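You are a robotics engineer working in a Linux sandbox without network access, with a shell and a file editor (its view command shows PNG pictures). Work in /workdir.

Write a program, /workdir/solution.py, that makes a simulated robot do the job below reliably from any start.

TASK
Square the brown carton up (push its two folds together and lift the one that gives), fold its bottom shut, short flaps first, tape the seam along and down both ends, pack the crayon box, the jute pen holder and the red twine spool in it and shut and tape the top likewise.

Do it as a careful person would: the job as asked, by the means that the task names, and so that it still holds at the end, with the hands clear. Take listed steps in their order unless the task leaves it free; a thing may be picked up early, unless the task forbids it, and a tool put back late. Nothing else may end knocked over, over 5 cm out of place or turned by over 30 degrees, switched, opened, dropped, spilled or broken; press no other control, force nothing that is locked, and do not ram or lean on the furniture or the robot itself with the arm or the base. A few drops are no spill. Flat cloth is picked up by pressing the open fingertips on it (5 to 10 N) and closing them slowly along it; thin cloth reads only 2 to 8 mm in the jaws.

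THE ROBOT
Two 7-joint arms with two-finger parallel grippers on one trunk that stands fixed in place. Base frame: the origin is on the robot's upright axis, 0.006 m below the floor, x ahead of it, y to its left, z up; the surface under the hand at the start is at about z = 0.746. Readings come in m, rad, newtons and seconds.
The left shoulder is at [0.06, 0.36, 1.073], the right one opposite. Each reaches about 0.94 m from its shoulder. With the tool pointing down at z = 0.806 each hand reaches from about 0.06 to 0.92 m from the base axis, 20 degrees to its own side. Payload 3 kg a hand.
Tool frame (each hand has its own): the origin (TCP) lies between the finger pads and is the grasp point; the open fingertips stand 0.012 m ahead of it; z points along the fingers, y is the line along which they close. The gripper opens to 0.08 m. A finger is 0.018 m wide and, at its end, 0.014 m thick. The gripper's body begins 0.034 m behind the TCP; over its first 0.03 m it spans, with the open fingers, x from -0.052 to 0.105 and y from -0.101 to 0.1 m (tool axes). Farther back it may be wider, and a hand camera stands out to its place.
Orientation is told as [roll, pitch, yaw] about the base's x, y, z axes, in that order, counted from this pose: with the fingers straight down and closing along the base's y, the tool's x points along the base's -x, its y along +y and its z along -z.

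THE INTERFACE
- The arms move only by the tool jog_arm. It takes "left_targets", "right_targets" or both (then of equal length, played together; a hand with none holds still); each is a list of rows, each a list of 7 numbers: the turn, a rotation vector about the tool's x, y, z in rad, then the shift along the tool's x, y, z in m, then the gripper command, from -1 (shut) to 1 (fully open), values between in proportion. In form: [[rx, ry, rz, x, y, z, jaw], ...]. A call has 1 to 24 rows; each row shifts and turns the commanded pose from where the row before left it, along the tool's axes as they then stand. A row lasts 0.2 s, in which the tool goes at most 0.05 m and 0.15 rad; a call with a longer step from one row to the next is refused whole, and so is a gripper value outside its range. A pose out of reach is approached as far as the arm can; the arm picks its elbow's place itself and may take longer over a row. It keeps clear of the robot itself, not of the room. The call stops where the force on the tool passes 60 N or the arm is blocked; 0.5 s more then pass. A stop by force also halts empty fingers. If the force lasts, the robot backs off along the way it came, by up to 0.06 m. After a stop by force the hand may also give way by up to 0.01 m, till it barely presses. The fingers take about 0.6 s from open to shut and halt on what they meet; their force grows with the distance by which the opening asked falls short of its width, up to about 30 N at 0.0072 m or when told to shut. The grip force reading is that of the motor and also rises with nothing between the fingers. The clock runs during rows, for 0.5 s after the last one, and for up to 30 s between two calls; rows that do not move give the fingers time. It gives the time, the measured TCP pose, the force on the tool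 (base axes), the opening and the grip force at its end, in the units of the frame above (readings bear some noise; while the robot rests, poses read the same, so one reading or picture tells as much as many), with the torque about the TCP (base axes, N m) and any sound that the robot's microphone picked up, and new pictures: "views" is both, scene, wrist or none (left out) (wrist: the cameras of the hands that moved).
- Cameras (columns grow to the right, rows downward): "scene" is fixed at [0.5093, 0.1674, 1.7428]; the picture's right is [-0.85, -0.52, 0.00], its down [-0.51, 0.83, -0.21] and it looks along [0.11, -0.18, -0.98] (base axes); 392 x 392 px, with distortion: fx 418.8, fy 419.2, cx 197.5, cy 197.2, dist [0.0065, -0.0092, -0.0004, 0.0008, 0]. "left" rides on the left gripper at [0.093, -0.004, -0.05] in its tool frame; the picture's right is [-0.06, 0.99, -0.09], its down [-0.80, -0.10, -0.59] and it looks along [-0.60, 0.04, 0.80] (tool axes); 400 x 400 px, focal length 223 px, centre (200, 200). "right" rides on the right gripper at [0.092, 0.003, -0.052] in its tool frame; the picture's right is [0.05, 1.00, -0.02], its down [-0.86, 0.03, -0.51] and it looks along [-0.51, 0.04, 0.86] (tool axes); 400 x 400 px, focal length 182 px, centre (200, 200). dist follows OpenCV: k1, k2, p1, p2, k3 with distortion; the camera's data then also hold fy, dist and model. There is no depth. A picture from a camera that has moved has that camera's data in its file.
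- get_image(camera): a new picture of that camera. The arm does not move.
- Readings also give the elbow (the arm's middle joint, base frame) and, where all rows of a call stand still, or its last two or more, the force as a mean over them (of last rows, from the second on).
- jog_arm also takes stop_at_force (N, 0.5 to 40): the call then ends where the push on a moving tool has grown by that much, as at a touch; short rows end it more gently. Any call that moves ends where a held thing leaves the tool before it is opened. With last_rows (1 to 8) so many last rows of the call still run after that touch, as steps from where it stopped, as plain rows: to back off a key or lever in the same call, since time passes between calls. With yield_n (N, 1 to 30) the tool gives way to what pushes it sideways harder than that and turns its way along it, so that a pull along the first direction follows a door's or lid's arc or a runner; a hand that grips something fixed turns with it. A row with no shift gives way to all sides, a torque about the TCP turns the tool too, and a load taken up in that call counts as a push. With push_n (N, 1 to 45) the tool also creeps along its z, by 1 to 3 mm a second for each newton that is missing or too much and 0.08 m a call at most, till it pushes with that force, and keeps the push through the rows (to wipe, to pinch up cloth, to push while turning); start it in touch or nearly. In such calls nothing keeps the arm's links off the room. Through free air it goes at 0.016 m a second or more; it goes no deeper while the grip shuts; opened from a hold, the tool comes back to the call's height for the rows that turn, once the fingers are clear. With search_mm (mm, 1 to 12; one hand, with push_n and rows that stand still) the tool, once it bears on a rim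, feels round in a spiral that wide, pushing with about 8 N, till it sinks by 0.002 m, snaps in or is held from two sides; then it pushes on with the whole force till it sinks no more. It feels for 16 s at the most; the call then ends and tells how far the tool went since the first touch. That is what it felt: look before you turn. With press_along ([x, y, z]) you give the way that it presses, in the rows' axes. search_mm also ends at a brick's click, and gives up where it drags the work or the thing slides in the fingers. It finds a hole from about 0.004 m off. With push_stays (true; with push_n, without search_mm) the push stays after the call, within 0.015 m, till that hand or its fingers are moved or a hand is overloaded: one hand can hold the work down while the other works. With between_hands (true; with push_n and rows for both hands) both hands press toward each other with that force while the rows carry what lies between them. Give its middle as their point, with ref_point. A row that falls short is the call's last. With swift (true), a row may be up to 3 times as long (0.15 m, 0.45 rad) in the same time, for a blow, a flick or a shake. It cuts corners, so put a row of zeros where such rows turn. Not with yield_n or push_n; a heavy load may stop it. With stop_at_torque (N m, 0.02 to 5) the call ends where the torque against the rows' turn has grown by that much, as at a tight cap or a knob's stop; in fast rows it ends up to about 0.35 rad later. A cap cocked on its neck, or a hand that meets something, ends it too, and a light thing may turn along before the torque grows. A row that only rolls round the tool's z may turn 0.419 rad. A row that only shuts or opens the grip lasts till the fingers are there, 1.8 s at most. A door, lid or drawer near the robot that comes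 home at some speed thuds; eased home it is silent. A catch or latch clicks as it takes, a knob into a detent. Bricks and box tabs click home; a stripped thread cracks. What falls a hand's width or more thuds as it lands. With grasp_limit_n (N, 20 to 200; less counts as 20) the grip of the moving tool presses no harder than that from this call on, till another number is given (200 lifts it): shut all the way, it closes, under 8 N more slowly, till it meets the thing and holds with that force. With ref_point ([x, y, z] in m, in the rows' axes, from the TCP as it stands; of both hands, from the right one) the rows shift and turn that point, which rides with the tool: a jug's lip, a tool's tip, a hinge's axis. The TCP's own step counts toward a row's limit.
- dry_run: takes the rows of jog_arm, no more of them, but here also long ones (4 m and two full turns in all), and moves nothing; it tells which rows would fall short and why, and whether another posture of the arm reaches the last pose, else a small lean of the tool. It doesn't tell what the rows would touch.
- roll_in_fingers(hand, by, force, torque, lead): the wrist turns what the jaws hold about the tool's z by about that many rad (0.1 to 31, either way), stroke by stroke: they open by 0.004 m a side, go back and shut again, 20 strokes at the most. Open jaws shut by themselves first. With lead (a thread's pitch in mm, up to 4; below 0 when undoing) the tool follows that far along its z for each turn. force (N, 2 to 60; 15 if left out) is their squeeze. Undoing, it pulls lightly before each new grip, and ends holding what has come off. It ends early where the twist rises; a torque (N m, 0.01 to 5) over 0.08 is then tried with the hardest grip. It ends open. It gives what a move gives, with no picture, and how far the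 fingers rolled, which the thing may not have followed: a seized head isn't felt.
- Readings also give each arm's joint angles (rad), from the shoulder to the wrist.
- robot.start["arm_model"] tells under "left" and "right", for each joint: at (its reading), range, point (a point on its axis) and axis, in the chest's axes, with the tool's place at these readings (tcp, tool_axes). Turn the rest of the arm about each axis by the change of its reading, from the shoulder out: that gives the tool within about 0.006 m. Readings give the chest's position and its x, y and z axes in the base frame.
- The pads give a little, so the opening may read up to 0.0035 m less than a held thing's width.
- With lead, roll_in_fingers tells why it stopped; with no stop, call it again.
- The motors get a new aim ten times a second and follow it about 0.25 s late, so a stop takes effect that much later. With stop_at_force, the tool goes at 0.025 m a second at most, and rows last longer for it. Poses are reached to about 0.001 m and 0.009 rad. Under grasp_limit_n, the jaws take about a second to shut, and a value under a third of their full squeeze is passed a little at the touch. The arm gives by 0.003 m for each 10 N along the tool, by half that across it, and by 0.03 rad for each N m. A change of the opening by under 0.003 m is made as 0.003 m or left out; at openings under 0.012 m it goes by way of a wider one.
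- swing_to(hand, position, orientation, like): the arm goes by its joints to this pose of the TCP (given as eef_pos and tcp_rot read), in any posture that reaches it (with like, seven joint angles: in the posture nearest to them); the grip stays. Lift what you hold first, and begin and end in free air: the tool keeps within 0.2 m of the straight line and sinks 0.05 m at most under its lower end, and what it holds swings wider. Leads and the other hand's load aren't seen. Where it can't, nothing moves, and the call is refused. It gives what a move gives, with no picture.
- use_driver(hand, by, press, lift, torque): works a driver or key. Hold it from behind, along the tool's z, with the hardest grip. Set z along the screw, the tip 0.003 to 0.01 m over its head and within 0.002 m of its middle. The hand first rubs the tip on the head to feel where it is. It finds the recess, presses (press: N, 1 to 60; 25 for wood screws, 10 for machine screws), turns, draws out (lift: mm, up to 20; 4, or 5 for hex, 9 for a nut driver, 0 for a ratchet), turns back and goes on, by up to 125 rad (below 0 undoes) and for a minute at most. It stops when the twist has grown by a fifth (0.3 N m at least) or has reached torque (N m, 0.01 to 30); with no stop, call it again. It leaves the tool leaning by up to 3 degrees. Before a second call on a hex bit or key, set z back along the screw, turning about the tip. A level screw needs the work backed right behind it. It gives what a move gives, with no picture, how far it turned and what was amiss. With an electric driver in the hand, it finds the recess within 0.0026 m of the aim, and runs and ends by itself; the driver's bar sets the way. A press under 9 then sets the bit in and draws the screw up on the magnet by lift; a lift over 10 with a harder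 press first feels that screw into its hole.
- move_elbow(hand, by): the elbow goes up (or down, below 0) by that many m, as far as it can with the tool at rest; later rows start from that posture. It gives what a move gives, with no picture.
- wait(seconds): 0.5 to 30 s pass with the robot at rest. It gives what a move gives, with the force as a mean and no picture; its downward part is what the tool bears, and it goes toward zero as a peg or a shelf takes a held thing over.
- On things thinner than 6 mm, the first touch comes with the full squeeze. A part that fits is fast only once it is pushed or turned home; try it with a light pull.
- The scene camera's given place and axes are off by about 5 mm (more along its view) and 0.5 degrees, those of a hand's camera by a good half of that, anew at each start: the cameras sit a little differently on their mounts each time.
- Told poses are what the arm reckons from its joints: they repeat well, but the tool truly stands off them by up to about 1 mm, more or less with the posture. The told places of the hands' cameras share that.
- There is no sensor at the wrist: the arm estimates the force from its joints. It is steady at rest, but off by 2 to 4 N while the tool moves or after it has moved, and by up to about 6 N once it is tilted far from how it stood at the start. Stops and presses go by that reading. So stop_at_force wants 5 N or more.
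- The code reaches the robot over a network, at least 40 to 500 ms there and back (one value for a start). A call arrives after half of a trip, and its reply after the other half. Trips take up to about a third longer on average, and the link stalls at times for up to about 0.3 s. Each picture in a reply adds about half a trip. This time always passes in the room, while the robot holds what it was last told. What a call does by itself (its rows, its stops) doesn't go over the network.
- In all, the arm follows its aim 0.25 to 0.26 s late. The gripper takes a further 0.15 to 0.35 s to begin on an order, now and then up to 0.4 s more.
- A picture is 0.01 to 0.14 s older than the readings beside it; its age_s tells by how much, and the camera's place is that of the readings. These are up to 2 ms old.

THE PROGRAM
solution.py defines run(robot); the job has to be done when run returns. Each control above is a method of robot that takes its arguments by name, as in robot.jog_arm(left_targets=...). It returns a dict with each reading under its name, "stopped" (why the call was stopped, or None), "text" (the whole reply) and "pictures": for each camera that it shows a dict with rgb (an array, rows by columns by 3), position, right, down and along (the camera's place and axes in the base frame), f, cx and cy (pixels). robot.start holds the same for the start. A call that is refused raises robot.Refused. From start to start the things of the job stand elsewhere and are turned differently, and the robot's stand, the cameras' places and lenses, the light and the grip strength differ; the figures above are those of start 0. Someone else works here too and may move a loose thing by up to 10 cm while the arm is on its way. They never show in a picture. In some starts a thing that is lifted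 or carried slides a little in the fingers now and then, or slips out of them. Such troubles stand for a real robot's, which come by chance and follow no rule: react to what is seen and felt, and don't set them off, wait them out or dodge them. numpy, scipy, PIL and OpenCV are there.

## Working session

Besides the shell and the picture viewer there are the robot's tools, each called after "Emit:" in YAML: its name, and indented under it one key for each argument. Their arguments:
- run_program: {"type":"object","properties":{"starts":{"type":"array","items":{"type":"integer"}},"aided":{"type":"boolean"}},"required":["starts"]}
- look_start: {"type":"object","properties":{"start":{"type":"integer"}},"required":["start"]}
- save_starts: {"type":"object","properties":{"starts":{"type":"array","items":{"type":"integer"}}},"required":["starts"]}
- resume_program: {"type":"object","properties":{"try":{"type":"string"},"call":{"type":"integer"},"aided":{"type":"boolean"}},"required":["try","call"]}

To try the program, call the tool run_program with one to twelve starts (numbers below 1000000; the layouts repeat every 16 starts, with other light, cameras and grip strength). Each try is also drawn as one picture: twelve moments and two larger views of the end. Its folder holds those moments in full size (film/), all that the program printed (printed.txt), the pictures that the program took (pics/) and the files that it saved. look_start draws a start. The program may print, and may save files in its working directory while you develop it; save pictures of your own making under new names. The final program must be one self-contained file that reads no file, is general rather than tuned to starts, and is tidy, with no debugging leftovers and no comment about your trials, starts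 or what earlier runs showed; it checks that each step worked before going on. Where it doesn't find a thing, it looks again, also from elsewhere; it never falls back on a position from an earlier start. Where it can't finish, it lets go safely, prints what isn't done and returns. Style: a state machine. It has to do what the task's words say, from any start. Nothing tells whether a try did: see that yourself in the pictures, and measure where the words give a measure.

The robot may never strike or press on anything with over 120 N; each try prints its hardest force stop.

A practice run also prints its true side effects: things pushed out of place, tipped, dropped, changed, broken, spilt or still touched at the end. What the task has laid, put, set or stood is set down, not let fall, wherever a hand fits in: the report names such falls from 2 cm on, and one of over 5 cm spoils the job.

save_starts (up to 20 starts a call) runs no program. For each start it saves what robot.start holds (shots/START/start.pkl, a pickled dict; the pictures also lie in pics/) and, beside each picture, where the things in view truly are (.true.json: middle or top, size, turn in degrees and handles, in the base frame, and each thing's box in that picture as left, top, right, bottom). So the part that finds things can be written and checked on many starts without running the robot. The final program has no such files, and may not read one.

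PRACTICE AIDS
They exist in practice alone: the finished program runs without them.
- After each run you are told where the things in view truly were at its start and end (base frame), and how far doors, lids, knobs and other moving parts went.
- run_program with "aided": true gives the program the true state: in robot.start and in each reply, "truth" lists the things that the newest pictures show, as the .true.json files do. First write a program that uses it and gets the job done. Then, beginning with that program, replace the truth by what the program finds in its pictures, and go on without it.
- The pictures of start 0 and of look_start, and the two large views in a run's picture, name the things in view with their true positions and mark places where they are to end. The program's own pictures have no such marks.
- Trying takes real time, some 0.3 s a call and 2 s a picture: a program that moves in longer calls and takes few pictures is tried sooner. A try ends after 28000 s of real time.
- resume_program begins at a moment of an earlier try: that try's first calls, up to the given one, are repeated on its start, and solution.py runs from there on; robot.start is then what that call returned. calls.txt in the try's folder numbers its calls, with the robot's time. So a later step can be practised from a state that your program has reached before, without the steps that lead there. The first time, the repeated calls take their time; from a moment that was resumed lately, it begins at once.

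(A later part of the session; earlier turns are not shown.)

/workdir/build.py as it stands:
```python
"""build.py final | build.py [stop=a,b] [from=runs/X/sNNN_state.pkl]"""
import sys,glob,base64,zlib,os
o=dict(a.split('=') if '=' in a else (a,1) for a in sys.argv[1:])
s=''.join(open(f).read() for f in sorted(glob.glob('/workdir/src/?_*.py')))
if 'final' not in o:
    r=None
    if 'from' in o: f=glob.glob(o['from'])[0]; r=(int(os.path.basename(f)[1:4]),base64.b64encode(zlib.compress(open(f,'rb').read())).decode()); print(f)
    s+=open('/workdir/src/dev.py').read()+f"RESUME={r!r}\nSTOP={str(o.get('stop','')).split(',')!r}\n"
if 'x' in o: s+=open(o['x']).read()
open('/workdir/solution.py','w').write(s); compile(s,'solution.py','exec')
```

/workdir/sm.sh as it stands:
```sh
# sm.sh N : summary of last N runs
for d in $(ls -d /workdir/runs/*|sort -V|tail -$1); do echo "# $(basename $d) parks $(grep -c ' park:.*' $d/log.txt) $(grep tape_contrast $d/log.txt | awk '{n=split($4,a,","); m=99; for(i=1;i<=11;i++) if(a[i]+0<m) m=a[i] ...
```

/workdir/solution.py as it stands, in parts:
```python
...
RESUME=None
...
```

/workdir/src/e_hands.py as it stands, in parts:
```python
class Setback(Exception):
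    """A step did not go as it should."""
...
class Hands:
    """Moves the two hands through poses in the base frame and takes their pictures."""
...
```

```bash
cd /workdir && cat > inj.py <<'E'

_mv0=Hands.move; _inj={'n':0,'at':None}
def _move(h,ways,*a,**k):
    if _inj['at'] is None:
        g=np.random.default_rng(int(np.asarray(h.robot.start['pictures']['scene']['rgb'],float).sum())%100003) if h.robot.start.get('pictures') and not RESUME else None
        _inj['at']={5,int(g.integers(12,100)),int(g.integers(110,210)),int(g.integers(220,330))} if g else set()
    r=_mv0(h,ways,*a,**k)
    names=[f.name for f in traceback.extract_stack()]
    if 'let_go' not in names and 'retrace' not in names:
        _inj['n']+=1
        if _inj['n'] in _inj['at']: raise Setback('INJECTED')
    return r
Hands.move=_move
E
python3 build.py x=inj.py
```

```text
(no output)
```

Emit:
run_program:
  starts: [121,129,130,131,132,133,134,135,138,139,140,141]
  aided: true

```text
start 121: the program ran to its end; ended at 799 s after 421 calls; force stops 2, the hardest at 73 N; side effects: none; picture: runs/107_start121/film.png
truly, at the start (base frame, m): crayon box middle [0.675, 0.24, 0.754], turned -153.0 degrees; brown carton inside top [0.447, -0.053, 0.82], turned -87.0 degrees; jute pen holder middle [0.54, 0.223, 0.777], turned 162.0 degrees; red twine spool middle [0.486, 0.124, 0.763], turned -13.0 degrees; brown carton back top flap middle [0.594, -0.195, 0.752], turned to 0.0 degrees (shut 90.0, open 0.0); brown carton back wall middle [0.503, -0.2, 0.752], turned to 178.0 degrees (shut 90.0, open 0.0); brown carton right top flap middle [0.592, -0.23, 0.746], turned to -0.0 degrees (shut 90.0, open 0.0); brown carton right wall middle [0.505, -0.236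, 0.746], turned to 2.0 degrees (shut 90.0, open 0.0); brown carton front top flap middle [0.585, -0.045, 0.743], turned to 0.0 degrees (shut 90.0, open 0.0); carton leaflet middle [0.833, -0.125, 0.874], turned -95.0 degrees; brown carton left top flap middle [0.579, -0.01, 0.75], turned to 0.0 degrees (shut 90.0, open 0.0); brown carton back bottom flap middle [0.412, -0.206, 0.752], turned to 0.0 degrees (shut 90.0, open 0.0); brown carton left wall middle [0.492, -0.016, 0.75], turned to 2.0 degrees (shut 90.0, open 0.0); brown carton right bottom flap middle [0.417, -0.24, 0.746], turned to -0.0 degrees (shut 90.0, open 0.0); red tape gun middle [0.536, -0.422, 0.77], turned 64.0 degrees; brown carton front bottom flap middle [0.403, -0.056, 0.743], turned to 0.0 degrees (shut 90.0, open 0.0)
truly, at the end (base frame, m): brown carton middle [0.444, 0.114, 0.796], turned 11.0 degrees; crayon box middle [0.673, 0.24, 0.754], turned -151.0 degrees; jute pen holder middle [0.618, 0.377, 0.777], turned 162.0 degrees; red twine spool middle [0.653, 0.106, 0.763], turned -16.0 degrees; brown carton right top flap middle [0.57, 0.06, 0.884], turned to 1.2 degrees (shut 90.0, open 0.0); brown carton right wall middle [0.571, 0.06, 0.796], turned to 87.4 degrees (shut 90.0, open 0.0); brown carton front top flap middle [0.438, 0.144, 0.872], turned to -53.5 degrees (shut 90.0, open 0.0); brown carton back top flap middle [0.485, -0.066, 0.872], turned to -53.3 degrees (shut 90.0, open 0.0); brown carton left top flap middle [0.352, 0.018, 0.884], turned to 0.4 degrees (shut 90.0, open 0.0); brown carton right bottom flap middle [0.534, 0.052, 0.747], turned to 89.9 degrees (shut 90.0, open 0.0); brown carton back wall middle [0.479, -0.035, 0.796], turned to 92.6 degrees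 (shut 90.0, open 0.0); brown carton front bottom flap middle [0.451, 0.077, 0.743], turned to 90.2 degrees (shut 90.0, open 0.0); brown carton left wall middle [0.352, 0.018, 0.796], turned to 87.4 degrees (shut 90.0, open 0.0); carton leaflet middle [0.833, -0.125, 0.874], turned -95.0 degrees; red tape gun middle [0.571, -0.469, 0.77], turned 21.0 degrees; brown carton left bottom flap middle [0.389, 0.027, 0.747], turned to 89.9 degrees (shut 90.0, open 0.0)
truly, parts that move: brown carton back top flap turns from 90 (shut) to 0 (open) degrees: 0 at the start, -98.8 to 1.6 on the way, -53.3 at the end; brown carton back wall turns from 90 (shut) to 0 (open) degrees: 178 at the start, 87.3 to 178 on the way, 92.6 at the end; brown carton right top flap turns from 90 (shut) to 0 (open) degrees: -0 at the start, -0 to 2.2 on the way, 1.2 at the end; brown carton right wall turns from 90 (shut) to 0 (open) degrees: 2 at the start, 2 to 92.7 on the way, 87.4 at the end; brown carton front top flap turns from 90 (shut) to 0 (open) degrees: 0 at the start, -98.4 to 2.1 on the way, -53.5 at the end; brown carton left top flap turns from 90 (shut) to 0 (open) degrees: 0 at the start, 0 to 0.4 on the way, 0.4 at the end; brown carton back bottom flap turns from 90 (shut) to 0 (open) degrees: 0 at the start, -0.1 to 90.3 on the way, 90.1 at the end; brown carton left wall turns from 90 (shut) to 0 (open) degrees: 2 at the start, 2 to 92.7 on the way, 87.4 at the end

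start 129: the program ran to its end; ended at 888 s after 435 calls; force stops 0; side effects: none; picture: runs/107_start129/film.png
truly, at the start (base frame, m): brown carton middle [0.614, 0.016, 0.749], turned -86.0 degrees; crayon box middle [0.757, 0.284, 0.76], turned -97.0 degrees; brown carton inside top [0.567, 0.013, 0.825], turned -86.0 degrees; jute pen holder middle [0.503, 0.285, 0.783], turned 88.0 degrees; red twine spool middle [0.667, 0.366, 0.768], turned -141.0 degrees; brown carton back bottom flap middle [0.534, -0.14, 0.758], turned to 0.0 degrees (shut 90.0, open 0.0); brown carton back wall middle [0.625, -0.133, 0.758], turned to 178.0 degrees (shut 90.0, open 0.0); brown carton right wall middle [0.627, -0.168, 0.751], turned to 2.0 degrees (shut 90.0, open 0.0); brown carton front bottom flap middle [0.523, 0.01, 0.749], turned to 0.0 degrees (shut 90.0, open 0.0); brown carton left bottom flap middle [0.524, 0.045, 0.755], turned to 0.0 degrees (shut 90.0, open 0.0); brown carton back top flap middle [0.716, -0.127, 0.758], turned to 0.0 degrees (shut 90.0, open 0.0); brown carton left wall middle [0.611, 0.051, 0.755], turned to 2.0 degrees (shut 90.0, open 0.0); brown carton right top flap middle [0.714, -0.162, 0.751], turned to -0.0 degrees (shut 90.0, open 0.0); brown carton front top flap middle [0.705, 0.023, 0.749], turned to 0.0 degrees (shut 90.0, open 0.0); brown carton left top flap middle [0.699, 0.058, 0.755], turned to 0.0 degrees (shut 90.0, open 0.0); red tape gun middle [0.602, -0.341, 0.776], turned -38.0 degrees
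truly, at the end (base frame, m): brown carton middle [0.564, 0.078, 0.802], turned -4.0 degrees; brown carton left top flap middle [0.488, 0.008, 0.851], turned to 90.4 degrees (shut 90.0, open 0.0); brown carton front top flap middle [0.561, 0.04, 0.855], turned to 90.4 degrees (shut 90.0, open 0.0); brown carton back top flap middle [0.562, -0.037, 0.855], turned to 90.3 degrees (shut 90.0, open 0.0); brown carton back wall middle [0.559, -0.075, 0.802], turned to 92.5 degrees (shut 90.0, open 0.0); brown carton left wall middle [0.45, 0.01, 0.802], turned to 87.5 degrees (shut 90.0, open 0.0); red tape gun middle [0.605, -0.341, 0.776], turned -37.0 degrees
truly, parts that move: brown carton back bottom flap turns from 90 (shut) to 0 (open) degrees: 0 at the start, -0.1 to 90.3 on the way, 90 at the end; brown carton back wall turns from 90 (shut) to 0 (open) degrees: 178 at the start, 85.4 to 178 on the way, 92.5 at the end; brown carton right wall turns from 90 (shut) to 0 (open) degrees: 2 at the start, 2 to 94.6 on the way, 87.5 at the end; brown carton front bottom flap turns from 90 (shut) to 0 (open) degrees: 0 at the start, 0 to 90.3 on the way, 90 at the end; brown carton left bottom flap turns from 90 (shut) to 0 (open) degrees: 0 at the start, 0 to 169.4 on the way, 89.7 at the end; brown carton back top flap turns from 90 (shut) to 0 (open) degrees: 0 at the start, -96.7 to 90.4 on the way, 90.3 at the end; brown carton left wall turns from 90 (shut) to 0 (open) degrees: 2 at the start, 2 to 94.6 on the way, 87.5 at the end; brown carton right top flap turns from 90 (shut) to 0 (open) degrees: -0 at the start, -0 to 172 on the way, 91.5 at the end

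start 130: the program ran to its end; ended at 841 s after 457 calls; force stops 0; side effects: none; picture: runs/107_start130/film.png
truly, at the start (base frame, m): brown carton middle [0.585, -0.027, 0.739], turned -109.0 degrees; crayon box middle [0.727, 0.206, 0.749], turned -14.0 degrees; brown carton inside top [0.54, -0.012, 0.815], turned -109.0 degrees; jute pen holder middle [0.499, 0.183, 0.771], turned -106.0 degrees; red twine spool middle [0.597, 0.231, 0.759], turned -38.0 degrees; brown carton back top flap middle [0.623, -0.198, 0.748], turned to 0.0 degrees (shut 90.0, open 0.0); brown carton back wall middle [0.536, -0.169, 0.748], turned to 178.0 degrees (shut 90.0, open 0.0); brown carton front top flap middle [0.671, -0.057, 0.739], turned to 0.0 degrees (shut 90.0, open 0.0); brown carton left top flap middle [0.679, -0.022, 0.745], turned to 0.0 degrees (shut 90.0, open 0.0); carton leaflet middle [0.928, -0.128, 0.87], turned -97.0 degrees; brown carton back bottom flap middle [0.45, -0.14, 0.748], turned to 0.0 degrees (shut 90.0, open 0.0); brown carton left wall middle [0.596, 0.006, 0.745], turned to 2.0 degrees (shut 90.0, open 0.0); red tape gun middle [0.556, -0.422, 0.766], turned -11.0 degrees; brown carton front bottom flap middle [0.498, 0.002, 0.739], turned to 0.0 degrees (shut 90.0, open 0.0); brown carton left bottom flap middle [0.513, 0.034, 0.745], turned to 0.0 degrees (shut 90.0, open 0.0)
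truly, at the end (base frame, m): brown carton middle [0.555, 0.087, 0.792], turned -4.0 degrees; brown carton left top flap middle [0.479, 0.016, 0.841], turned to 90.3 degrees (shut 90.0, open 0.0); brown carton front top flap middle [0.552, 0.049, 0.845], turned to 90.3 degrees (shut 90.0, open 0.0); brown carton back top flap middle [0.553, -0.029, 0.845], turned to 90.3 degrees (shut 90.0, open 0.0); brown carton left wall middle [0.441, 0.017, 0.792], turned to 87.4 degrees (shut 90.0, open 0.0); brown carton back wall middle [0.551, -0.067, 0.792], turned to 92.6 degrees (shut 90.0, open 0.0); brown carton right top flap middle [0.626, 0.003, 0.841], turned to 90.5 degrees (shut 90.0, open 0.0); brown carton right wall middle [0.664, 0.002, 0.792], turned to 87.4 degrees (shut 90.0, open 0.0); red tape gun middle [0.553, -0.422, 0.766], turned -11.0 degrees
truly, parts that move: brown carton back top flap turns from 90 (shut) to 0 (open) degrees: 0 at the start, -97.8 to 90.3 on the way, 90.3 at the end; brown carton back wall turns from 90 (shut) to 0 (open) degrees: 178 at the start, 85.1 to 178 on the way, 92.6 at the end; brown carton front top flap turns from 90 (shut) to 0 (open) degrees: 0 at the start, -97 to 90.4 on the way, 90.3 at the end; brown carton left top flap turns from 90 (shut) to 0 (open) degrees: 0 at the start, 0 to 171.5 on the way, 90.3 at the end; brown carton back bottom flap turns from 90 (shut) to 0 (open) degrees: 0 at the start, -0.1 to 90.3 on the way, 90 at the end; brown carton left wall turns from 90 (shut) to 0 (open) degrees: 2 at the start, 2 to 94.9 on the way, 87.4 at the end; brown carton front bottom flap turns from 90 (shut) to 0 (open) degrees: 0 at the start, 0 to 90.3 on the way, 90 at the end; brown carton left bottom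 flap turns from 90 (shut) to 0 (open) degrees: 0 at the start, 0 to 171.9 on the way, 89.7 at the end

start 131: the program ran to its end; ended at 1297 s after 674 calls; force stops 0; side effects: none; picture: runs/107_start131/film.png
truly, at the start (base frame, m): brown carton middle [0.631, 0.188, 0.739], turned -56.0 degrees; crayon box middle [0.754, 0.366, 0.748], turned -105.0 degrees; brown carton inside top [0.592, 0.161, 0.815], turned -56.0 degrees; jute pen holder middle [0.522, 0.391, 0.77], turned -63.0 degrees; red twine spool middle [0.594, 0.473, 0.758], turned 173.0 degrees; brown carton left bottom flap middle [0.539, 0.167, 0.745], turned to 0.0 degrees (shut 90.0, open 0.0); brown carton left wall middle [0.611, 0.217, 0.745], turned to 2.0 degrees (shut 90.0, open 0.0); brown carton front bottom flap middle [0.555, 0.136, 0.739], turned to 0.0 degrees (shut 90.0, open 0.0); brown carton left top flap middle [0.683, 0.266, 0.745], turned to 0.0 degrees (shut 90.0, open 0.0); brown carton back bottom flap middle [0.64, 0.012, 0.748], turned to 0.0 degrees (shut 90.0, open 0.0); brown carton front top flap middle [0.706, 0.239, 0.739], turned to 0.0 degrees (shut 90.0, open 0.0); brown carton right bottom flap middle [0.663, -0.014, 0.741], turned to -0.0 degrees (shut 90.0, open 0.0)
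truly, at the end (base frame, m): brown carton middle [0.589, 0.088, 0.792], turned -8.0 degrees; red tape gun middle [0.899, -0.208, 0.766], turned 125.0 degrees; brown carton right top flap middle [0.654, 0.0, 0.84], turned to 91.6 degrees (shut 90.0, open 0.0); brown carton back top flap middle [0.579, -0.027, 0.845], turned to 90.3 degrees (shut 90.0, open 0.0); brown carton back wall middle [0.573, -0.064, 0.792], turned to 92.5 degrees (shut 90.0, open 0.0); brown carton right wall middle [0.692, -0.005, 0.792], turned to 87.5 degrees (shut 90.0, open 0.0); brown carton left top flap middle [0.509, 0.024, 0.841], turned to 90.5 degrees (shut 90.0, open 0.0); brown carton front top flap middle [0.584, 0.051, 0.845], turned to 90.4 degrees (shut 90.0, open 0.0); brown carton left wall middle [0.471, 0.028, 0.792], turned to 87.5 degrees (shut 90.0, open 0.0); carton leaflet middle [1.0, -0.005, 0.869], turned -78.0 degrees
truly, parts that move: brown carton left bottom flap turns from 90 (shut) to 0 (open) degrees: 0 at the start, 0 to 166.3 on the way, 89.7 at the end; brown carton left wall turns from 90 (shut) to 0 (open) degrees: 2 at the start, 2 to 97.2 on the way, 87.5 at the end; brown carton front bottom flap turns from 90 (shut) to 0 (open) degrees: 0 at the start, -1.3 to 90.3 on the way, 90 at the end; brown carton left top flap turns from 90 (shut) to 0 (open) degrees: 0 at the start, 0 to 170.6 on the way, 90.5 at the end; brown carton back bottom flap turns from 90 (shut) to 0 (open) degrees: 0 at the start, -1.2 to 90.4 on the way, 90 at the end; brown carton front top flap turns from 90 (shut) to 0 (open) degrees: 0 at the start, -96.5 to 90.4 on the way, 90.4 at the end; brown carton right bottom flap turns from 90 (shut) to 0 (open) degrees: -0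 at the start, -0 to 172 on the way, 89.7 at the end; brown carton back wall turns from 90 (shut) to 0 (open) degrees: 178 at the start, 82.8 to 178 on the way, 92.5 at the end

start 132: the program ran to its end; ended at 886 s after 496 calls; force stops 0; side effects: none; picture: runs/107_start132/film.png
truly, at the start (base frame, m): brown carton middle [0.601, 0.001, 0.732], turned -69.0 degrees; crayon box middle [0.729, 0.299, 0.743], turned 104.0 degrees; brown carton inside top [0.557, -0.016, 0.809], turned -69.0 degrees; jute pen holder middle [0.537, 0.234, 0.764], turned -150.0 degrees; red twine spool middle [0.622, 0.339, 0.753], turned 15.0 degrees; brown carton back bottom flap middle [0.57, -0.172, 0.741], turned to 0.0 degrees (shut 90.0, open 0.0); brown carton back wall middle [0.655, -0.139, 0.741], turned to 178.0 degrees (shut 90.0, open 0.0); brown carton back top flap middle [0.74, -0.106, 0.741], turned to 0.0 degrees (shut 90.0, open 0.0); red tape gun middle [0.677, -0.371, 0.76], turned 35.0 degrees; brown carton front bottom flap middle [0.516, -0.032, 0.732], turned to 0.0 degrees (shut 90.0, open 0.0); brown carton left top flap middle [0.67, 0.065, 0.739], turned to 0.0 degrees (shut 90.0, open 0.0); brown carton left bottom flap middle [0.507, 0.002, 0.739], turned to 0.0 degrees (shut 90.0, open 0.0); brown carton left wall middle [0.589, 0.033, 0.739], turned to 2.0 degrees (shut 90.0, open 0.0); brown carton front top flap middle [0.686, 0.034, 0.732], turned to 0.0 degrees (shut 90.0, open 0.0)
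truly, at the end (base frame, m): brown carton middle [0.581, 0.069, 0.785], turned -7.0 degrees; brown carton left top flap middle [0.502, 0.003, 0.834], turned to 91.6 degrees (shut 90.0, open 0.0); brown carton front top flap middle [0.576, 0.031, 0.838], turned to 90.4 degrees (shut 90.0, open 0.0); brown carton back top flap middle [0.574, -0.046, 0.838], turned to 90.4 degrees (shut 90.0, open 0.0); brown carton left wall middle [0.464, 0.006, 0.785], turned to 87.4 degrees (shut 90.0, open 0.0); brown carton back wall middle [0.569, -0.084, 0.785], turned to 92.6 degrees (shut 90.0, open 0.0); brown carton right top flap middle [0.648, -0.018, 0.83], turned to 96.8 degrees (shut 90.0, open 0.0); brown carton right wall middle [0.686, -0.021, 0.785], turned to 87.4 degrees (shut 90.0, open 0.0)
truly, parts that move: brown carton back bottom flap turns from 90 (shut) to 0 (open) degrees: 0 at the start, -0.3 to 90.3 on the way, 90 at the end; brown carton back wall turns from 90 (shut) to 0 (open) degrees: 178 at the start, 82.9 to 178 on the way, 92.6 at the end; brown carton back top flap turns from 90 (shut) to 0 (open) degrees: 0 at the start, -96.8 to 90.5 on the way, 90.4 at the end; brown carton front bottom flap turns from 90 (shut) to 0 (open) degrees: 0 at the start, 0 to 90.3 on the way, 90 at the end; brown carton left top flap turns from 90 (shut) to 0 (open) degrees: 0 at the start, -1.6 to 172 on the way, 91.6 at the end; brown carton left bottom flap turns from 90 (shut) to 0 (open) degrees: 0 at the start, 0 to 169 on the way, 89.7 at the end; brown carton left wall turns from 90 (shut) to 0 (open) degrees: 2 at the start, 2 to 97.1 on the way, 87.4 at the end; brown carton front top flap turns from 90 (shut) to 0 (open) degrees: 0 at the start,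 -96 to 90.4 on the way, 90.4 at the end

start 133: the program ran to its end; ended at 1147 s after 541 calls; force stops 0; side effects: none; picture: runs/107_start133/film.png
truly, at the start (base frame, m): brown carton middle [0.632, -0.045, 0.744], turned -71.0 degrees; crayon box middle [0.731, 0.229, 0.754], turned -50.0 degrees; brown carton inside top [0.587, -0.06, 0.821], turned -71.0 degrees; jute pen holder middle [0.574, 0.219, 0.777], turned 55.0 degrees; red twine spool middle [0.576, 0.343, 0.763], turned 98.0 degrees; brown carton back bottom flap middle [0.594, -0.216, 0.753], turned to 0.0 degrees (shut 90.0, open 0.0); brown carton right bottom flap middle [0.609, -0.248, 0.747], turned to -0.0 degrees (shut 90.0, open 0.0); brown carton back wall middle [0.68, -0.187, 0.753], turned to 178.0 degrees (shut 90.0, open 0.0); red tape gun middle [0.603, -0.435, 0.771], turned 40.0 degrees; brown carton back top flap middle [0.767, -0.157, 0.753], turned to 0.0 degrees (shut 90.0, open 0.0); brown carton front bottom flap middle [0.545, -0.075, 0.744], turned to 0.0 degrees (shut 90.0, open 0.0); brown carton left bottom flap middle [0.538, -0.04, 0.751], turned to 0.0 degrees (shut 90.0, open 0.0); brown carton left wall middle [0.621, -0.012, 0.751], turned to 2.0 degrees (shut 90.0, open 0.0); carton leaflet middle [0.921, -0.099, 0.875], turned -82.0 degrees; brown carton front top flap middle [0.718, -0.016, 0.744], turned to 0.0 degrees (shut 90.0, open 0.0); brown carton left top flap middle [0.703, 0.016, 0.751], turned to 0.0 degrees (shut 90.0, open 0.0)
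truly, at the end (base frame, m): brown carton middle [0.541, 0.077, 0.797], turned -6.0 degrees; brown carton left top flap middle [0.463, 0.009, 0.846], turned to 90.3 degrees (shut 90.0, open 0.0); brown carton front top flap middle [0.537, 0.039, 0.85], turned to 90.4 degrees (shut 90.0, open 0.0); brown carton back top flap middle [0.535, -0.039, 0.85], turned to 90.3 degrees (shut 90.0, open 0.0); brown carton left wall middle [0.425, 0.012, 0.797], turned to 87.5 degrees (shut 90.0, open 0.0); brown carton back wall middle [0.531, -0.077, 0.797], turned to 92.5 degrees (shut 90.0, open 0.0); brown carton right top flap middle [0.609, -0.009, 0.845], turned to 91.6 degrees (shut 90.0, open 0.0); brown carton right wall middle [0.647, -0.012, 0.797], turned to 87.5 degrees (shut 90.0, open 0.0)
truly, parts that move: brown carton back bottom flap turns from 90 (shut) to 0 (open) degrees: 0 at the start, -0.1 to 90.4 on the way, 90 at the end; brown carton right bottom flap turns from 90 (shut) to 0 (open) degrees: -0 at the start, -0 to 172 on the way, 89.7 at the end; brown carton back wall turns from 90 (shut) to 0 (open) degrees: 178 at the start, 86.5 to 178 on the way, 92.5 at the end; brown carton back top flap turns from 90 (shut) to 0 (open) degrees: 0 at the start, -98 to 90.4 on the way, 90.3 at the end; brown carton front bottom flap turns from 90 (shut) to 0 (open) degrees: 0 at the start, 0 to 90.3 on the way, 90 at the end; brown carton left bottom flap turns from 90 (shut) to 0 (open) degrees: 0 at the start, 0 to 167.8 on the way, 89.7 at the end; brown carton left wall turns from 90 (shut) to 0 (open) degrees: 2 at the start, 2 to 93.5 on the way, 87.5 at the end; brown carton front top flap turns from 90 (shut) to 0 (open) degrees: 0 at the start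, -96.9 to 90.4 on the way, 90.4 at the end

start 134: the program ran to its end; ended at 1038 s after 570 calls; force stops 0; side effects: none; picture: runs/107_start134/film.png
truly, at the start (base frame, m): brown carton middle [0.53, 0.077, 0.734], turned -85.0 degrees; crayon box middle [0.688, 0.298, 0.743], turned 52.0 degrees; brown carton inside top [0.483, 0.073, 0.811], turned -85.0 degrees; jute pen holder middle [0.452, 0.323, 0.766], turned 172.0 degrees; red twine spool middle [0.508, 0.383, 0.753], turned 142.0 degrees; brown carton back wall middle [0.543, -0.072, 0.743], turned to 178.0 degrees (shut 90.0, open 0.0); brown carton back bottom flap middle [0.452, -0.08, 0.743], turned to 0.0 degrees (shut 90.0, open 0.0); brown carton right wall middle [0.546, -0.108, 0.736], turned to 2.0 degrees (shut 90.0, open 0.0); brown carton back top flap middle [0.634, -0.065, 0.743], turned to 0.0 degrees (shut 90.0, open 0.0); brown carton right bottom flap middle [0.459, -0.115, 0.736], turned to -0.0 degrees (shut 90.0, open 0.0); brown carton left wall middle [0.527, 0.112, 0.74], turned to 2.0 degrees (shut 90.0, open 0.0); brown carton front bottom flap middle [0.439, 0.069, 0.734], turned to 0.0 degrees (shut 90.0, open 0.0); brown carton left bottom flap middle [0.44, 0.105, 0.74], turned to 0.0 degrees (shut 90.0, open 0.0); brown carton right top flap middle [0.633, -0.1, 0.736], turned to -0.0 degrees (shut 90.0, open 0.0); brown carton front top flap middle [0.621, 0.085, 0.734], turned to 0.0 degrees (shut 90.0, open 0.0); brown carton left top flap middle [0.614, 0.119, 0.74], turned to 0.0 degrees (shut 90.0, open 0.0)
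truly, at the end (base frame, m): brown carton middle [0.512, 0.093, 0.787], turned -8.0 degrees; brown carton left top flap middle [0.432, 0.027, 0.836], turned to 90.2 degrees (shut 90.0, open 0.0); brown carton front top flap middle [0.507, 0.055, 0.84], turned to 90.3 degrees (shut 90.0, open 0.0); brown carton back top flap middle [0.503, -0.023, 0.84], turned to 90.3 degrees (shut 90.0, open 0.0); brown carton left wall middle [0.394, 0.031, 0.787], turned to 87.4 degrees (shut 90.0, open 0.0); brown carton back wall middle [0.498, -0.06, 0.787], turned to 92.6 degrees (shut 90.0, open 0.0); red tape gun middle [0.533, -0.308, 0.761], turned -35.0 degrees
truly, parts that move: brown carton back wall turns from 90 (shut) to 0 (open) degrees: 178 at the start, 87.3 to 178 on the way, 92.6 at the end; brown carton back bottom flap turns from 90 (shut) to 0 (open) degrees: 0 at the start, -0.1 to 90.3 on the way, 90 at the end; brown carton right wall turns from 90 (shut) to 0 (open) degrees: 2 at the start, 2 to 92.7 on the way, 87.5 at the end; brown carton back top flap turns from 90 (shut) to 0 (open) degrees: 0 at the start, -97.8 to 90.3 on the way, 90.3 at the end; brown carton right bottom flap turns from 90 (shut) to 0 (open) degrees: -0 at the start, -0 to 172 on the way, 89.7 at the end; brown carton left wall turns from 90 (shut) to 0 (open) degrees: 2 at the start, 2 to 92.7 on the way, 87.4 at the end; brown carton front bottom flap turns from 90 (shut) to 0 (open) degrees: 0 at the start, -0.6 to 90.3 on the way, 90 at the end; brown carton left bottom flap turns from 90 (shut) to 0 (open) degrees: 0 at the start, 0 to 169.3 on the way, 89.7 at the end

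start 135: the program ran to its end; ended at 1036 s after 572 calls; force stops 0; side effects: none; picture: runs/107_start135/film.png
truly, at the start (base frame, m): brown carton middle [0.478, 0.107, 0.737], turned -104.0 degrees; crayon box middle [0.672, 0.285, 0.748], turned -103.0 degrees; brown carton inside top [0.433, 0.118, 0.814], turned -104.0 degrees; jute pen holder middle [0.483, 0.319, 0.768], turned 31.0 degrees; red twine spool middle [0.534, 0.419, 0.757], turned 8.0 degrees; brown carton back top flap middle [0.532, -0.06, 0.746], turned to 0.0 degrees (shut 90.0, open 0.0); brown carton front top flap middle [0.567, 0.086, 0.737], turned to 0.0 degrees (shut 90.0, open 0.0); brown carton left top flap middle [0.572, 0.121, 0.744], turned to 0.0 degrees (shut 90.0, open 0.0); brown carton back wall middle [0.443, -0.039, 0.746], turned to 178.0 degrees (shut 90.0, open 0.0); brown carton left wall middle [0.487, 0.141, 0.744], turned to 2.0 degrees (shut 90.0, open 0.0); brown carton right wall middle [0.435, -0.073, 0.74], turned to 2.0 degrees (shut 90.0, open 0.0); brown carton back bottom flap middle [0.354, -0.017, 0.746], turned to 0.0 degrees (shut 90.0, open 0.0); brown carton front bottom flap middle [0.39, 0.129, 0.737], turned to 0.0 degrees (shut 90.0, open 0.0); brown carton left bottom flap middle [0.402, 0.162, 0.744], turned to 0.0 degrees (shut 90.0, open 0.0); red tape gun middle [0.508, -0.265, 0.764], turned 20.0 degrees; carton leaflet middle [0.89, -0.122, 0.868], turned -77.0 degrees
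truly, at the end (base frame, m): brown carton middle [0.52, 0.066, 0.79], turned -10.0 degrees; brown carton left top flap middle [0.437, 0.004, 0.84], turned to 90.1 degrees (shut 90.0, open 0.0); brown carton front top flap middle [0.513, 0.029, 0.843], turned to 90.3 degrees (shut 90.0, open 0.0); brown carton back top flap middle [0.506, -0.048, 0.843], turned to 90.3 degrees (shut 90.0, open 0.0); brown carton left wall middle [0.399, 0.009, 0.79], turned to 87.5 degrees (shut 90.0, open 0.0); brown carton back wall middle [0.5, -0.086, 0.79], turned to 92.5 degrees (shut 90.0, open 0.0); brown carton right top flap middle [0.582, -0.024, 0.839], turned to 90.2 degrees (shut 90.0, open 0.0); red tape gun middle [0.506, -0.264, 0.764], turned 21.0 degrees; brown carton right wall middle [0.62, -0.029, 0.79], turned to 87.5 degrees (shut 90.0, open 0.0)
truly, parts that move: brown carton back top flap turns from 90 (shut) to 0 (open) degrees: 0 at the start, -97.4 to 90.3 on the way, 90.3 at the end; brown carton front top flap turns from 90 (shut) to 0 (open) degrees: 0 at the start, -96.7 to 90.3 on the way, 90.3 at the end; brown carton left top flap turns from 90 (shut) to 0 (open) degrees: 0 at the start, 0 to 170.3 on the way, 90.1 at the end; brown carton back wall turns from 90 (shut) to 0 (open) degrees: 178 at the start, 86.5 to 178 on the way, 92.5 at the end; brown carton left wall turns from 90 (shut) to 0 (open) degrees: 2 at the start, 2 to 93.5 on the way, 87.5 at the end; brown carton right wall turns from 90 (shut) to 0 (open) degrees: 2 at the start, 2 to 93.5 on the way, 87.5 at the end; brown carton back bottom flap turns from 90 (shut) to 0 (open) degrees: 0 at the start, -1.5 to 90.3 on the way, 90 at the end; brown carton front bottom flap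 turns from 90 (shut) to 0 (open) degrees: 0 at the start, -1.6 to 90.3 on the way, 90 at the end

start 138: the program ran to its end; ended at 929 s after 440 calls; force stops 0; side effects: none; picture: runs/107_start138/film.png
truly, at the start (base frame, m): brown carton middle [0.576, 0.106, 0.739], turned -81.0 degrees; crayon box middle [0.722, 0.372, 0.75], turned -163.0 degrees; brown carton inside top [0.529, 0.098, 0.816], turned -81.0 degrees; jute pen holder middle [0.534, 0.365, 0.775], turned -175.0 degrees; red twine spool middle [0.553, 0.463, 0.759], turned 148.0 degrees; brown carton back bottom flap middle [0.51, -0.057, 0.748], turned to 0.0 degrees (shut 90.0, open 0.0); brown carton right bottom flap middle [0.519, -0.091, 0.741], turned to -0.0 degrees (shut 90.0, open 0.0); brown carton front bottom flap middle [0.485, 0.091, 0.739], turned to 0.0 degrees (shut 90.0, open 0.0); brown carton left bottom flap middle [0.484, 0.126, 0.746], turned to 0.0 degrees (shut 90.0, open 0.0); brown carton back wall middle [0.6, -0.042, 0.748], turned to 178.0 degrees (shut 90.0, open 0.0); brown carton right wall middle [0.605, -0.077, 0.741], turned to 2.0 degrees (shut 90.0, open 0.0); brown carton left wall middle [0.57, 0.14, 0.746], turned to 2.0 degrees (shut 90.0, open 0.0); brown carton left top flap middle [0.656, 0.154, 0.746], turned to 0.0 degrees (shut 90.0, open 0.0); brown carton back top flap middle [0.69, -0.028, 0.748], turned to 0.0 degrees (shut 90.0, open 0.0); brown carton right top flap middle [0.692, -0.063, 0.741], turned to -0.0 degrees (shut 90.0, open 0.0); brown carton front top flap middle [0.666, 0.12, 0.739], turned to 0.0 degrees (shut 90.0, open 0.0)
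truly, at the end (base frame, m): brown carton middle [0.57, 0.087, 0.792], turned -13.0 degrees; brown carton left top flap middle [0.484, 0.03, 0.841], turned to 90.3 degrees (shut 90.0, open 0.0); brown carton front top flap middle [0.561, 0.049, 0.845], turned to 90.4 degrees (shut 90.0, open 0.0); brown carton back top flap middle [0.55, -0.027, 0.845], turned to 90.3 degrees (shut 90.0, open 0.0); brown carton left wall middle [0.447, 0.037, 0.792], turned to 87.4 degrees (shut 90.0, open 0.0); brown carton back wall middle [0.541, -0.064, 0.792], turned to 92.6 degrees (shut 90.0, open 0.0); brown carton right top flap middle [0.627, -0.007, 0.84], turned to 91.5 degrees (shut 90.0, open 0.0); brown carton right wall middle [0.664, -0.015, 0.792], turned to 87.4 degrees (shut 90.0, open 0.0)
truly, parts that move: brown carton back bottom flap turns from 90 (shut) to 0 (open) degrees: 0 at the start, -1.4 to 90.5 on the way, 90.1 at the end; brown carton right bottom flap turns from 90 (shut) to 0 (open) degrees: -0 at the start, -0 to 172 on the way, 93.6 at the end; brown carton front bottom flap turns from 90 (shut) to 0 (open) degrees: 0 at the start, 0 to 90.4 on the way, 90.1 at the end; brown carton left bottom flap turns from 90 (shut) to 0 (open) degrees: 0 at the start, 0 to 165.4 on the way, 89.7 at the end; brown carton back wall turns from 90 (shut) to 0 (open) degrees: 178 at the start, 84.7 to 178 on the way, 92.6 at the end; brown carton right wall turns from 90 (shut) to 0 (open) degrees: 2 at the start, 2 to 95.3 on the way, 87.4 at the end; brown carton left wall turns from 90 (shut) to 0 (open) degrees: 2 at the start, 2 to 95.3 on the way, 87.4 at the end; brown carton left top flap turns from 90 (shut) to 0 (open) degrees: 0 at the start, 0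 to 169.5 on the way, 90.3 at the end

start 139: the program ran to its end; ended at 1239 s after 614 calls; force stops 0; side effects: none; picture: runs/107_start139/film.png
truly, at the start (base frame, m): brown carton middle [0.604, 0.11, 0.74], turned -91.0 degrees; crayon box middle [0.735, 0.303, 0.75], turned -153.0 degrees; brown carton inside top [0.557, 0.11, 0.817], turned -91.0 degrees; jute pen holder middle [0.598, 0.411, 0.771], turned 32.0 degrees; red twine spool middle [0.477, 0.39, 0.76], turned 40.0 degrees; brown carton back bottom flap middle [0.511, -0.039, 0.75], turned to 0.0 degrees (shut 90.0, open 0.0); brown carton right bottom flap middle [0.515, -0.075, 0.743], turned to -0.0 degrees (shut 90.0, open 0.0); brown carton back wall middle [0.603, -0.04, 0.75], turned to 178.0 degrees (shut 90.0, open 0.0); brown carton right wall middle [0.602, -0.076, 0.743], turned to 2.0 degrees (shut 90.0, open 0.0); brown carton front bottom flap middle [0.513, 0.11, 0.74], turned to 0.0 degrees (shut 90.0, open 0.0); brown carton back top flap middle [0.694, -0.041, 0.75], turned to 0.0 degrees (shut 90.0, open 0.0); brown carton left bottom flap middle [0.517, 0.146, 0.747], turned to 0.0 degrees (shut 90.0, open 0.0); brown carton right top flap middle [0.69, -0.076, 0.743], turned to -0.0 degrees (shut 90.0, open 0.0); brown carton left wall middle [0.604, 0.145, 0.747], turned to 2.0 degrees (shut 90.0, open 0.0); red tape gun middle [0.697, -0.279, 0.768], turned 58.0 degrees; brown carton front top flap middle [0.695, 0.109, 0.74], turned to 0.0 degrees (shut 90.0, open 0.0)
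truly, at the end (base frame, m): brown carton middle [0.567, 0.071, 0.794], turned -4.0 degrees; brown carton left top flap middle [0.492, 0.001, 0.842], turned to 90.6 degrees (shut 90.0, open 0.0); brown carton front top flap middle [0.564, 0.033, 0.847], turned to 90.3 degrees (shut 90.0, open 0.0); brown carton back top flap middle [0.566, -0.044, 0.847], turned to 90.3 degrees (shut 90.0, open 0.0); brown carton back wall middle [0.563, -0.082, 0.794], turned to 92.6 degrees (shut 90.0, open 0.0); brown carton left wall middle [0.453, 0.002, 0.794], turned to 87.4 degrees (shut 90.0, open 0.0); brown carton right top flap middle [0.638, -0.012, 0.842], turned to 91.6 degrees (shut 90.0, open 0.0); brown carton right wall middle [0.677, -0.013, 0.794], turned to 87.4 degrees (shut 90.0, open 0.0); red tape gun middle [0.697, -0.278, 0.768], turned 61.0 degrees
truly, parts that move: brown carton back bottom flap turns from 90 (shut) to 0 (open) degrees: 0 at the start, -0.4 to 90.4 on the way, 90 at the end; brown carton right bottom flap turns from 90 (shut) to 0 (open) degrees: -0 at the start, -0 to 172 on the way, 89.7 at the end; brown carton back wall turns from 90 (shut) to 0 (open) degrees: 178 at the start, 87.6 to 178 on the way, 92.6 at the end; brown carton right wall turns from 90 (shut) to 0 (open) degrees: 2 at the start, 2 to 92.4 on the way, 87.4 at the end; brown carton front bottom flap turns from 90 (shut) to 0 (open) degrees: 0 at the start, 0 to 90.3 on the way, 90 at the end; brown carton back top flap turns from 90 (shut) to 0 (open) degrees: 0 at the start, -96.8 to 90.4 on the way, 90.3 at the end; brown carton left bottom flap turns from 90 (shut) to 0 (open) degrees: 0 at the start, 0 to 169.5 on the way, 89.7 at the end; brown carton right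 top flap turns from 90 (shut) to 0 (open) degrees: -0 at the start, -0 to 172 on the way, 91.6 at the end

start 140: the program ran to its end; ended at 919 s after 502 calls; force stops 0; side effects: none; picture: runs/107_start140/film.png
truly, at the start (base frame, m): brown carton middle [0.654, 0.095, 0.743], turned -73.0 degrees; crayon box middle [0.799, 0.305, 0.753], turned -97.0 degrees; brown carton inside top [0.609, 0.081, 0.819], turned -73.0 degrees; jute pen holder middle [0.647, 0.431, 0.776], turned 128.0 degrees; red twine spool middle [0.542, 0.292, 0.763], turned 97.0 degrees; brown carton back bottom flap middle [0.611, -0.075, 0.752], turned to 0.0 degrees (shut 90.0, open 0.0); brown carton right bottom flap middle [0.625, -0.108, 0.745], turned to -0.0 degrees (shut 90.0, open 0.0); brown carton front bottom flap middle [0.567, 0.068, 0.743], turned to 0.0 degrees (shut 90.0, open 0.0); brown carton back wall middle [0.698, -0.049, 0.752], turned to 178.0 degrees (shut 90.0, open 0.0); brown carton left bottom flap middle [0.56, 0.103, 0.749], turned to 0.0 degrees (shut 90.0, open 0.0); brown carton right wall middle [0.708, -0.083, 0.745], turned to 2.0 degrees (shut 90.0, open 0.0); brown carton left wall middle [0.644, 0.128, 0.749], turned to 2.0 degrees (shut 90.0, open 0.0); brown carton back top flap middle [0.785, -0.022, 0.752], turned to 0.0 degrees (shut 90.0, open 0.0); brown carton right top flap middle [0.792, -0.057, 0.745], turned to -0.0 degrees (shut 90.0, open 0.0); brown carton front top flap middle [0.742, 0.121, 0.743], turned to 0.0 degrees (shut 90.0, open 0.0); brown carton left top flap middle [0.728, 0.154, 0.749], turned to 0.0 degrees (shut 90.0, open 0.0)
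truly, at the end (base frame, m): brown carton middle [0.651, 0.075, 0.796], turned -18.0 degrees; brown carton left top flap middle [0.561, 0.025, 0.845], turned to 90.1 degrees (shut 90.0, open 0.0); brown carton front top flap middle [0.639, 0.039, 0.849], turned to 90.3 degrees (shut 90.0, open 0.0); brown carton back top flap middle [0.622, -0.037, 0.849], turned to 90.3 degrees (shut 90.0, open 0.0); brown carton left wall middle [0.524, 0.035, 0.796], turned to 87.4 degrees (shut 90.0, open 0.0); brown carton back wall middle [0.61, -0.073, 0.796], turned to 92.6 degrees (shut 90.0, open 0.0); brown carton right top flap middle [0.7, -0.023, 0.845], turned to 90.7 degrees (shut 90.0, open 0.0); brown carton right wall middle [0.737, -0.033, 0.796], turned to 87.4 degrees (shut 90.0, open 0.0)
truly, parts that move: brown carton back bottom flap turns from 90 (shut) to 0 (open) degrees: 0 at the start, -0.1 to 90.4 on the way, 90 at the end; brown carton right bottom flap turns from 90 (shut) to 0 (open) degrees: -0 at the start, -0 to 170.2 on the way, 89.7 at the end; brown carton front bottom flap turns from 90 (shut) to 0 (open) degrees: 0 at the start, 0 to 90.3 on the way, 90 at the end; brown carton back wall turns from 90 (shut) to 0 (open) degrees: 178 at the start, 85.8 to 178 on the way, 92.6 at the end; brown carton left bottom flap turns from 90 (shut) to 0 (open) degrees: 0 at the start, 0 to 168.1 on the way, 89.7 at the end; brown carton right wall turns from 90 (shut) to 0 (open) degrees: 2 at the start, 2 to 94.2 on the way, 87.4 at the end; brown carton left wall turns from 90 (shut) to 0 (open) degrees: 2 at the start, 2 to 94.2 on the way, 87.4 at the end; brown carton back top flap turns from 90 (shut) to 0 (open) degrees: 0 at the start, -97.1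 to 90.3 on the way, 90.3 at the end

start 141: the program ran to its end; ended at 928 s after 474 calls; force stops 0; side effects: none; picture: runs/107_start141/film.png
truly, at the start (base frame, m): brown carton middle [0.646, -0.039, 0.746], turned -77.0 degrees; crayon box middle [0.804, 0.195, 0.756], turned -46.0 degrees; brown carton inside top [0.6, -0.049, 0.822], turned -77.0 degrees; jute pen holder middle [0.722, 0.262, 0.776], turned 104.0 degrees; red twine spool middle [0.628, 0.211, 0.765], turned 102.0 degrees; brown carton back bottom flap middle [0.59, -0.205, 0.755], turned to 0.0 degrees (shut 90.0, open 0.0); brown carton back wall middle [0.679, -0.185, 0.755], turned to 178.0 degrees (shut 90.0, open 0.0); red tape gun middle [0.675, -0.433, 0.773], turned -5.0 degrees; brown carton back top flap middle [0.768, -0.165, 0.755], turned to 0.0 degrees (shut 90.0, open 0.0); brown carton front bottom flap middle [0.557, -0.059, 0.746], turned to 0.0 degrees (shut 90.0, open 0.0); brown carton left bottom flap middle [0.553, -0.024, 0.752], turned to 0.0 degrees (shut 90.0, open 0.0); brown carton left wall middle [0.638, -0.005, 0.752], turned to 2.0 degrees (shut 90.0, open 0.0); brown carton front top flap middle [0.735, -0.019, 0.746], turned to 0.0 degrees (shut 90.0, open 0.0); brown carton left top flap middle [0.724, 0.015, 0.752], turned to 0.0 degrees (shut 90.0, open 0.0)
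truly, at the end (base frame, m): brown carton middle [0.613, 0.071, 0.799], turned -13.0 degrees; brown carton left top flap middle [0.528, 0.013, 0.848], turned to 90.2 degrees (shut 90.0, open 0.0); brown carton front top flap middle [0.605, 0.034, 0.852], turned to 90.3 degrees (shut 90.0, open 0.0); brown carton back top flap middle [0.595, -0.043, 0.852], turned to 90.3 degrees (shut 90.0, open 0.0); brown carton left wall middle [0.491, 0.02, 0.799], turned to 87.4 degrees (shut 90.0, open 0.0); brown carton back wall middle [0.586, -0.08, 0.799], turned to 92.6 degrees (shut 90.0, open 0.0)
truly, parts that move: brown carton back bottom flap turns from 90 (shut) to 0 (open) degrees: 0 at the start, -0.1 to 90.3 on the way, 90 at the end; brown carton back wall turns from 90 (shut) to 0 (open) degrees: 178 at the start, 79.1 to 178 on the way, 92.6 at the end; brown carton back top flap turns from 90 (shut) to 0 (open) degrees: 0 at the start, -98 to 90.3 on the way, 90.3 at the end; brown carton front bottom flap turns from 90 (shut) to 0 (open) degrees: 0 at the start, -0.1 to 90.3 on the way, 90 at the end; brown carton left bottom flap turns from 90 (shut) to 0 (open) degrees: 0 at the start, 0 to 166.8 on the way, 89.7 at the end; brown carton left wall turns from 90 (shut) to 0 (open) degrees: 2 at the start, 2 to 100.9 on the way, 87.4 at the end; brown carton front top flap turns from 90 (shut) to 0 (open) degrees: 0 at the start, -96.7 to 90.3 on the way, 90.3 at the end; brown carton left top flap turns from 90 (shut) to 0 (open) degrees: 0 at the start, 0 to 169.7 on the way, 90.2 at the end
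```

```bash
cd /workdir && bash sm.sh 12 | cut -c1-150 | grep -v "feel_table: INJ"
```

```text
# 107_start121 parks 3 [290: 30 45,47 29,28] snaps 2
    28 !! feel_table: stopped in row 15 (left hand): the force on the tool passed its limit at 60 N (the readings are from after t
    106 !! slide: INJECTED
    166 !! fold_short: the short flaps do not stay level
    259 !! tape: INJECTED
    338 !! pack: the left forearm leant on something, up to 7 N
    367 !! pack: the left forearm leant on something, up to 6 N
    388 !! pack: the left forearm leant on something, up to 5 N
    416 !! pack: the left forearm leant on something, up to 10 N
    421 !! Not done: packing the crayon box, packing the twine spool, packing the pen holder, shutting and taping the top, putting
# 107_start129 parks 1 [200: 40 41,41 29,28][435: 38 37,38 23,23] snaps 2
    51 !! make_room: INJECTED
    287 !! pack: INJECTED
    435 !! Done.
# 107_start130 parks 3 [226: 32 38,37 27,27][457: 33 35,34 23,22] snaps 2
    143 !! fold_long: INJECTED
    242 !! set_upright: INJECTED
    457 !! Done.
# 107_start131 parks 1 [173: -4 0,0 31,27][241: -3 3,1 33,29][324: 36 41,36 29,27][623: 33 35,34 25,23] snaps 4
    154 !! INJECTED
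    173 !! check_tape: the strip is not whole
    222 !! INJECTED
    241 !! check_tape: the strip is not whole
    394 !! pack: stopped in row 6 (left hand): the held thing left the tool
    491 !! turn_along: INJECTED
    569 !! tape: stopped in row 16 (right hand): the held thing left the tool
    591 !! retrieve: the tape gun is out of reach
    605 !! retrieve: the tape gun is out of reach
    629 !! retrieve: the tape gun is out of reach
    643 !! retrieve: the tape gun is out of reach
    657 !! retrieve: the tape gun is out of reach
    671 !! retrieve: the tape gun is out of reach
    674 !! Not done: putting the tape gun back
# 107_start132 parks 2 [228: 33 38,36 28,27][496: 33 31,11 23,22] snaps 2
    144 !! tape: INJECTED
    229 !! tip_on_end: INJECTED
    381 !! fold_short: the short flaps do not stay level
    478 !! INJECTED
    496 !! Done.
# 107_start133 parks 2 [233: 46 56,55 31,27][451: 3 0,1 21,20][541: 45 52,51 21,20] snaps 3
    9 !! survey: the twine spool is not to be seen
    33 !! survey: the twine spool is not to be seen
    79 !! slide: INJECTED
    314 !! pack: INJECTED
    433 !! INJECTED
    451 !! check_tape: the strip is not whole
    541 !! Done.
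# 107_start134 parks 1 [183: 27 1,0 2,1][250: -5 1,0 30,30][331: 45 55,53 33,32][570: 44 41,42 28,27] snaps 4
    100 !! fold_short: the short flaps do not stay level
    164 !! INJECTED
    183 !! check_tape: the strip is not whole
    231 !! INJECTED
    250 !! check_tape: the strip is not whole
    472 !! turn_along: INJECTED
    570 !! Done.
# 107_start135 parks 3 [218: 30 31,1 24,22][298: 31 47,48 24,23][489: 34 3,0 0,0][572: 31 42,42 21,20] snaps 3
    75 !! slide: INJECTED
    200 !! INJECTED
    218 !! check_tape: the strip is not whole
    471 !! INJECTED
    489 !! check_tape: the strip is not whole
    572 !! Done.
# 107_start138 parks 1 [198: 37 38,40 27,28][440: 35 38,36 26,26] snaps 2
    96 !! fold_short: INJECTED
    271 !! pack: INJECTED
    440 !! Done.
# 107_start139 parks 2 [236: 41 9,0 31,29][315: 41 42,43 31,30][614: 41 44,42 27,26] snaps 3
    116 !! fold_short: the short flaps do not stay level
    162 !! tape: INJECTED
    218 !! INJECTED
    236 !! check_tape: the strip is not whole
    406 !! pack: stopped in row 7 (left hand): the held thing left the tool
    482 !! turn_along: INJECTED
    522 !! tape: stopped in row 6 (right hand): the held thing left the tool
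    614 !! Done.
# 107_start140 parks 2 [212: 39 58,58 29,32][419: 21 0,0 1,0][502: 37 54,53 28,25] snaps 3
    66 !! slide: INJECTED
    291 !! pack: INJECTED
    401 !! INJECTED
    419 !! check_tape: the strip is not whole
    502 !! Done.
# 107_start141 parks 3 [238: 32 34,34 27,23][474: 30 32,32 23,22] snaps 2
    55 !! make_room: INJECTED
    272 !! spread: INJECTED
    474 !! Done.
```

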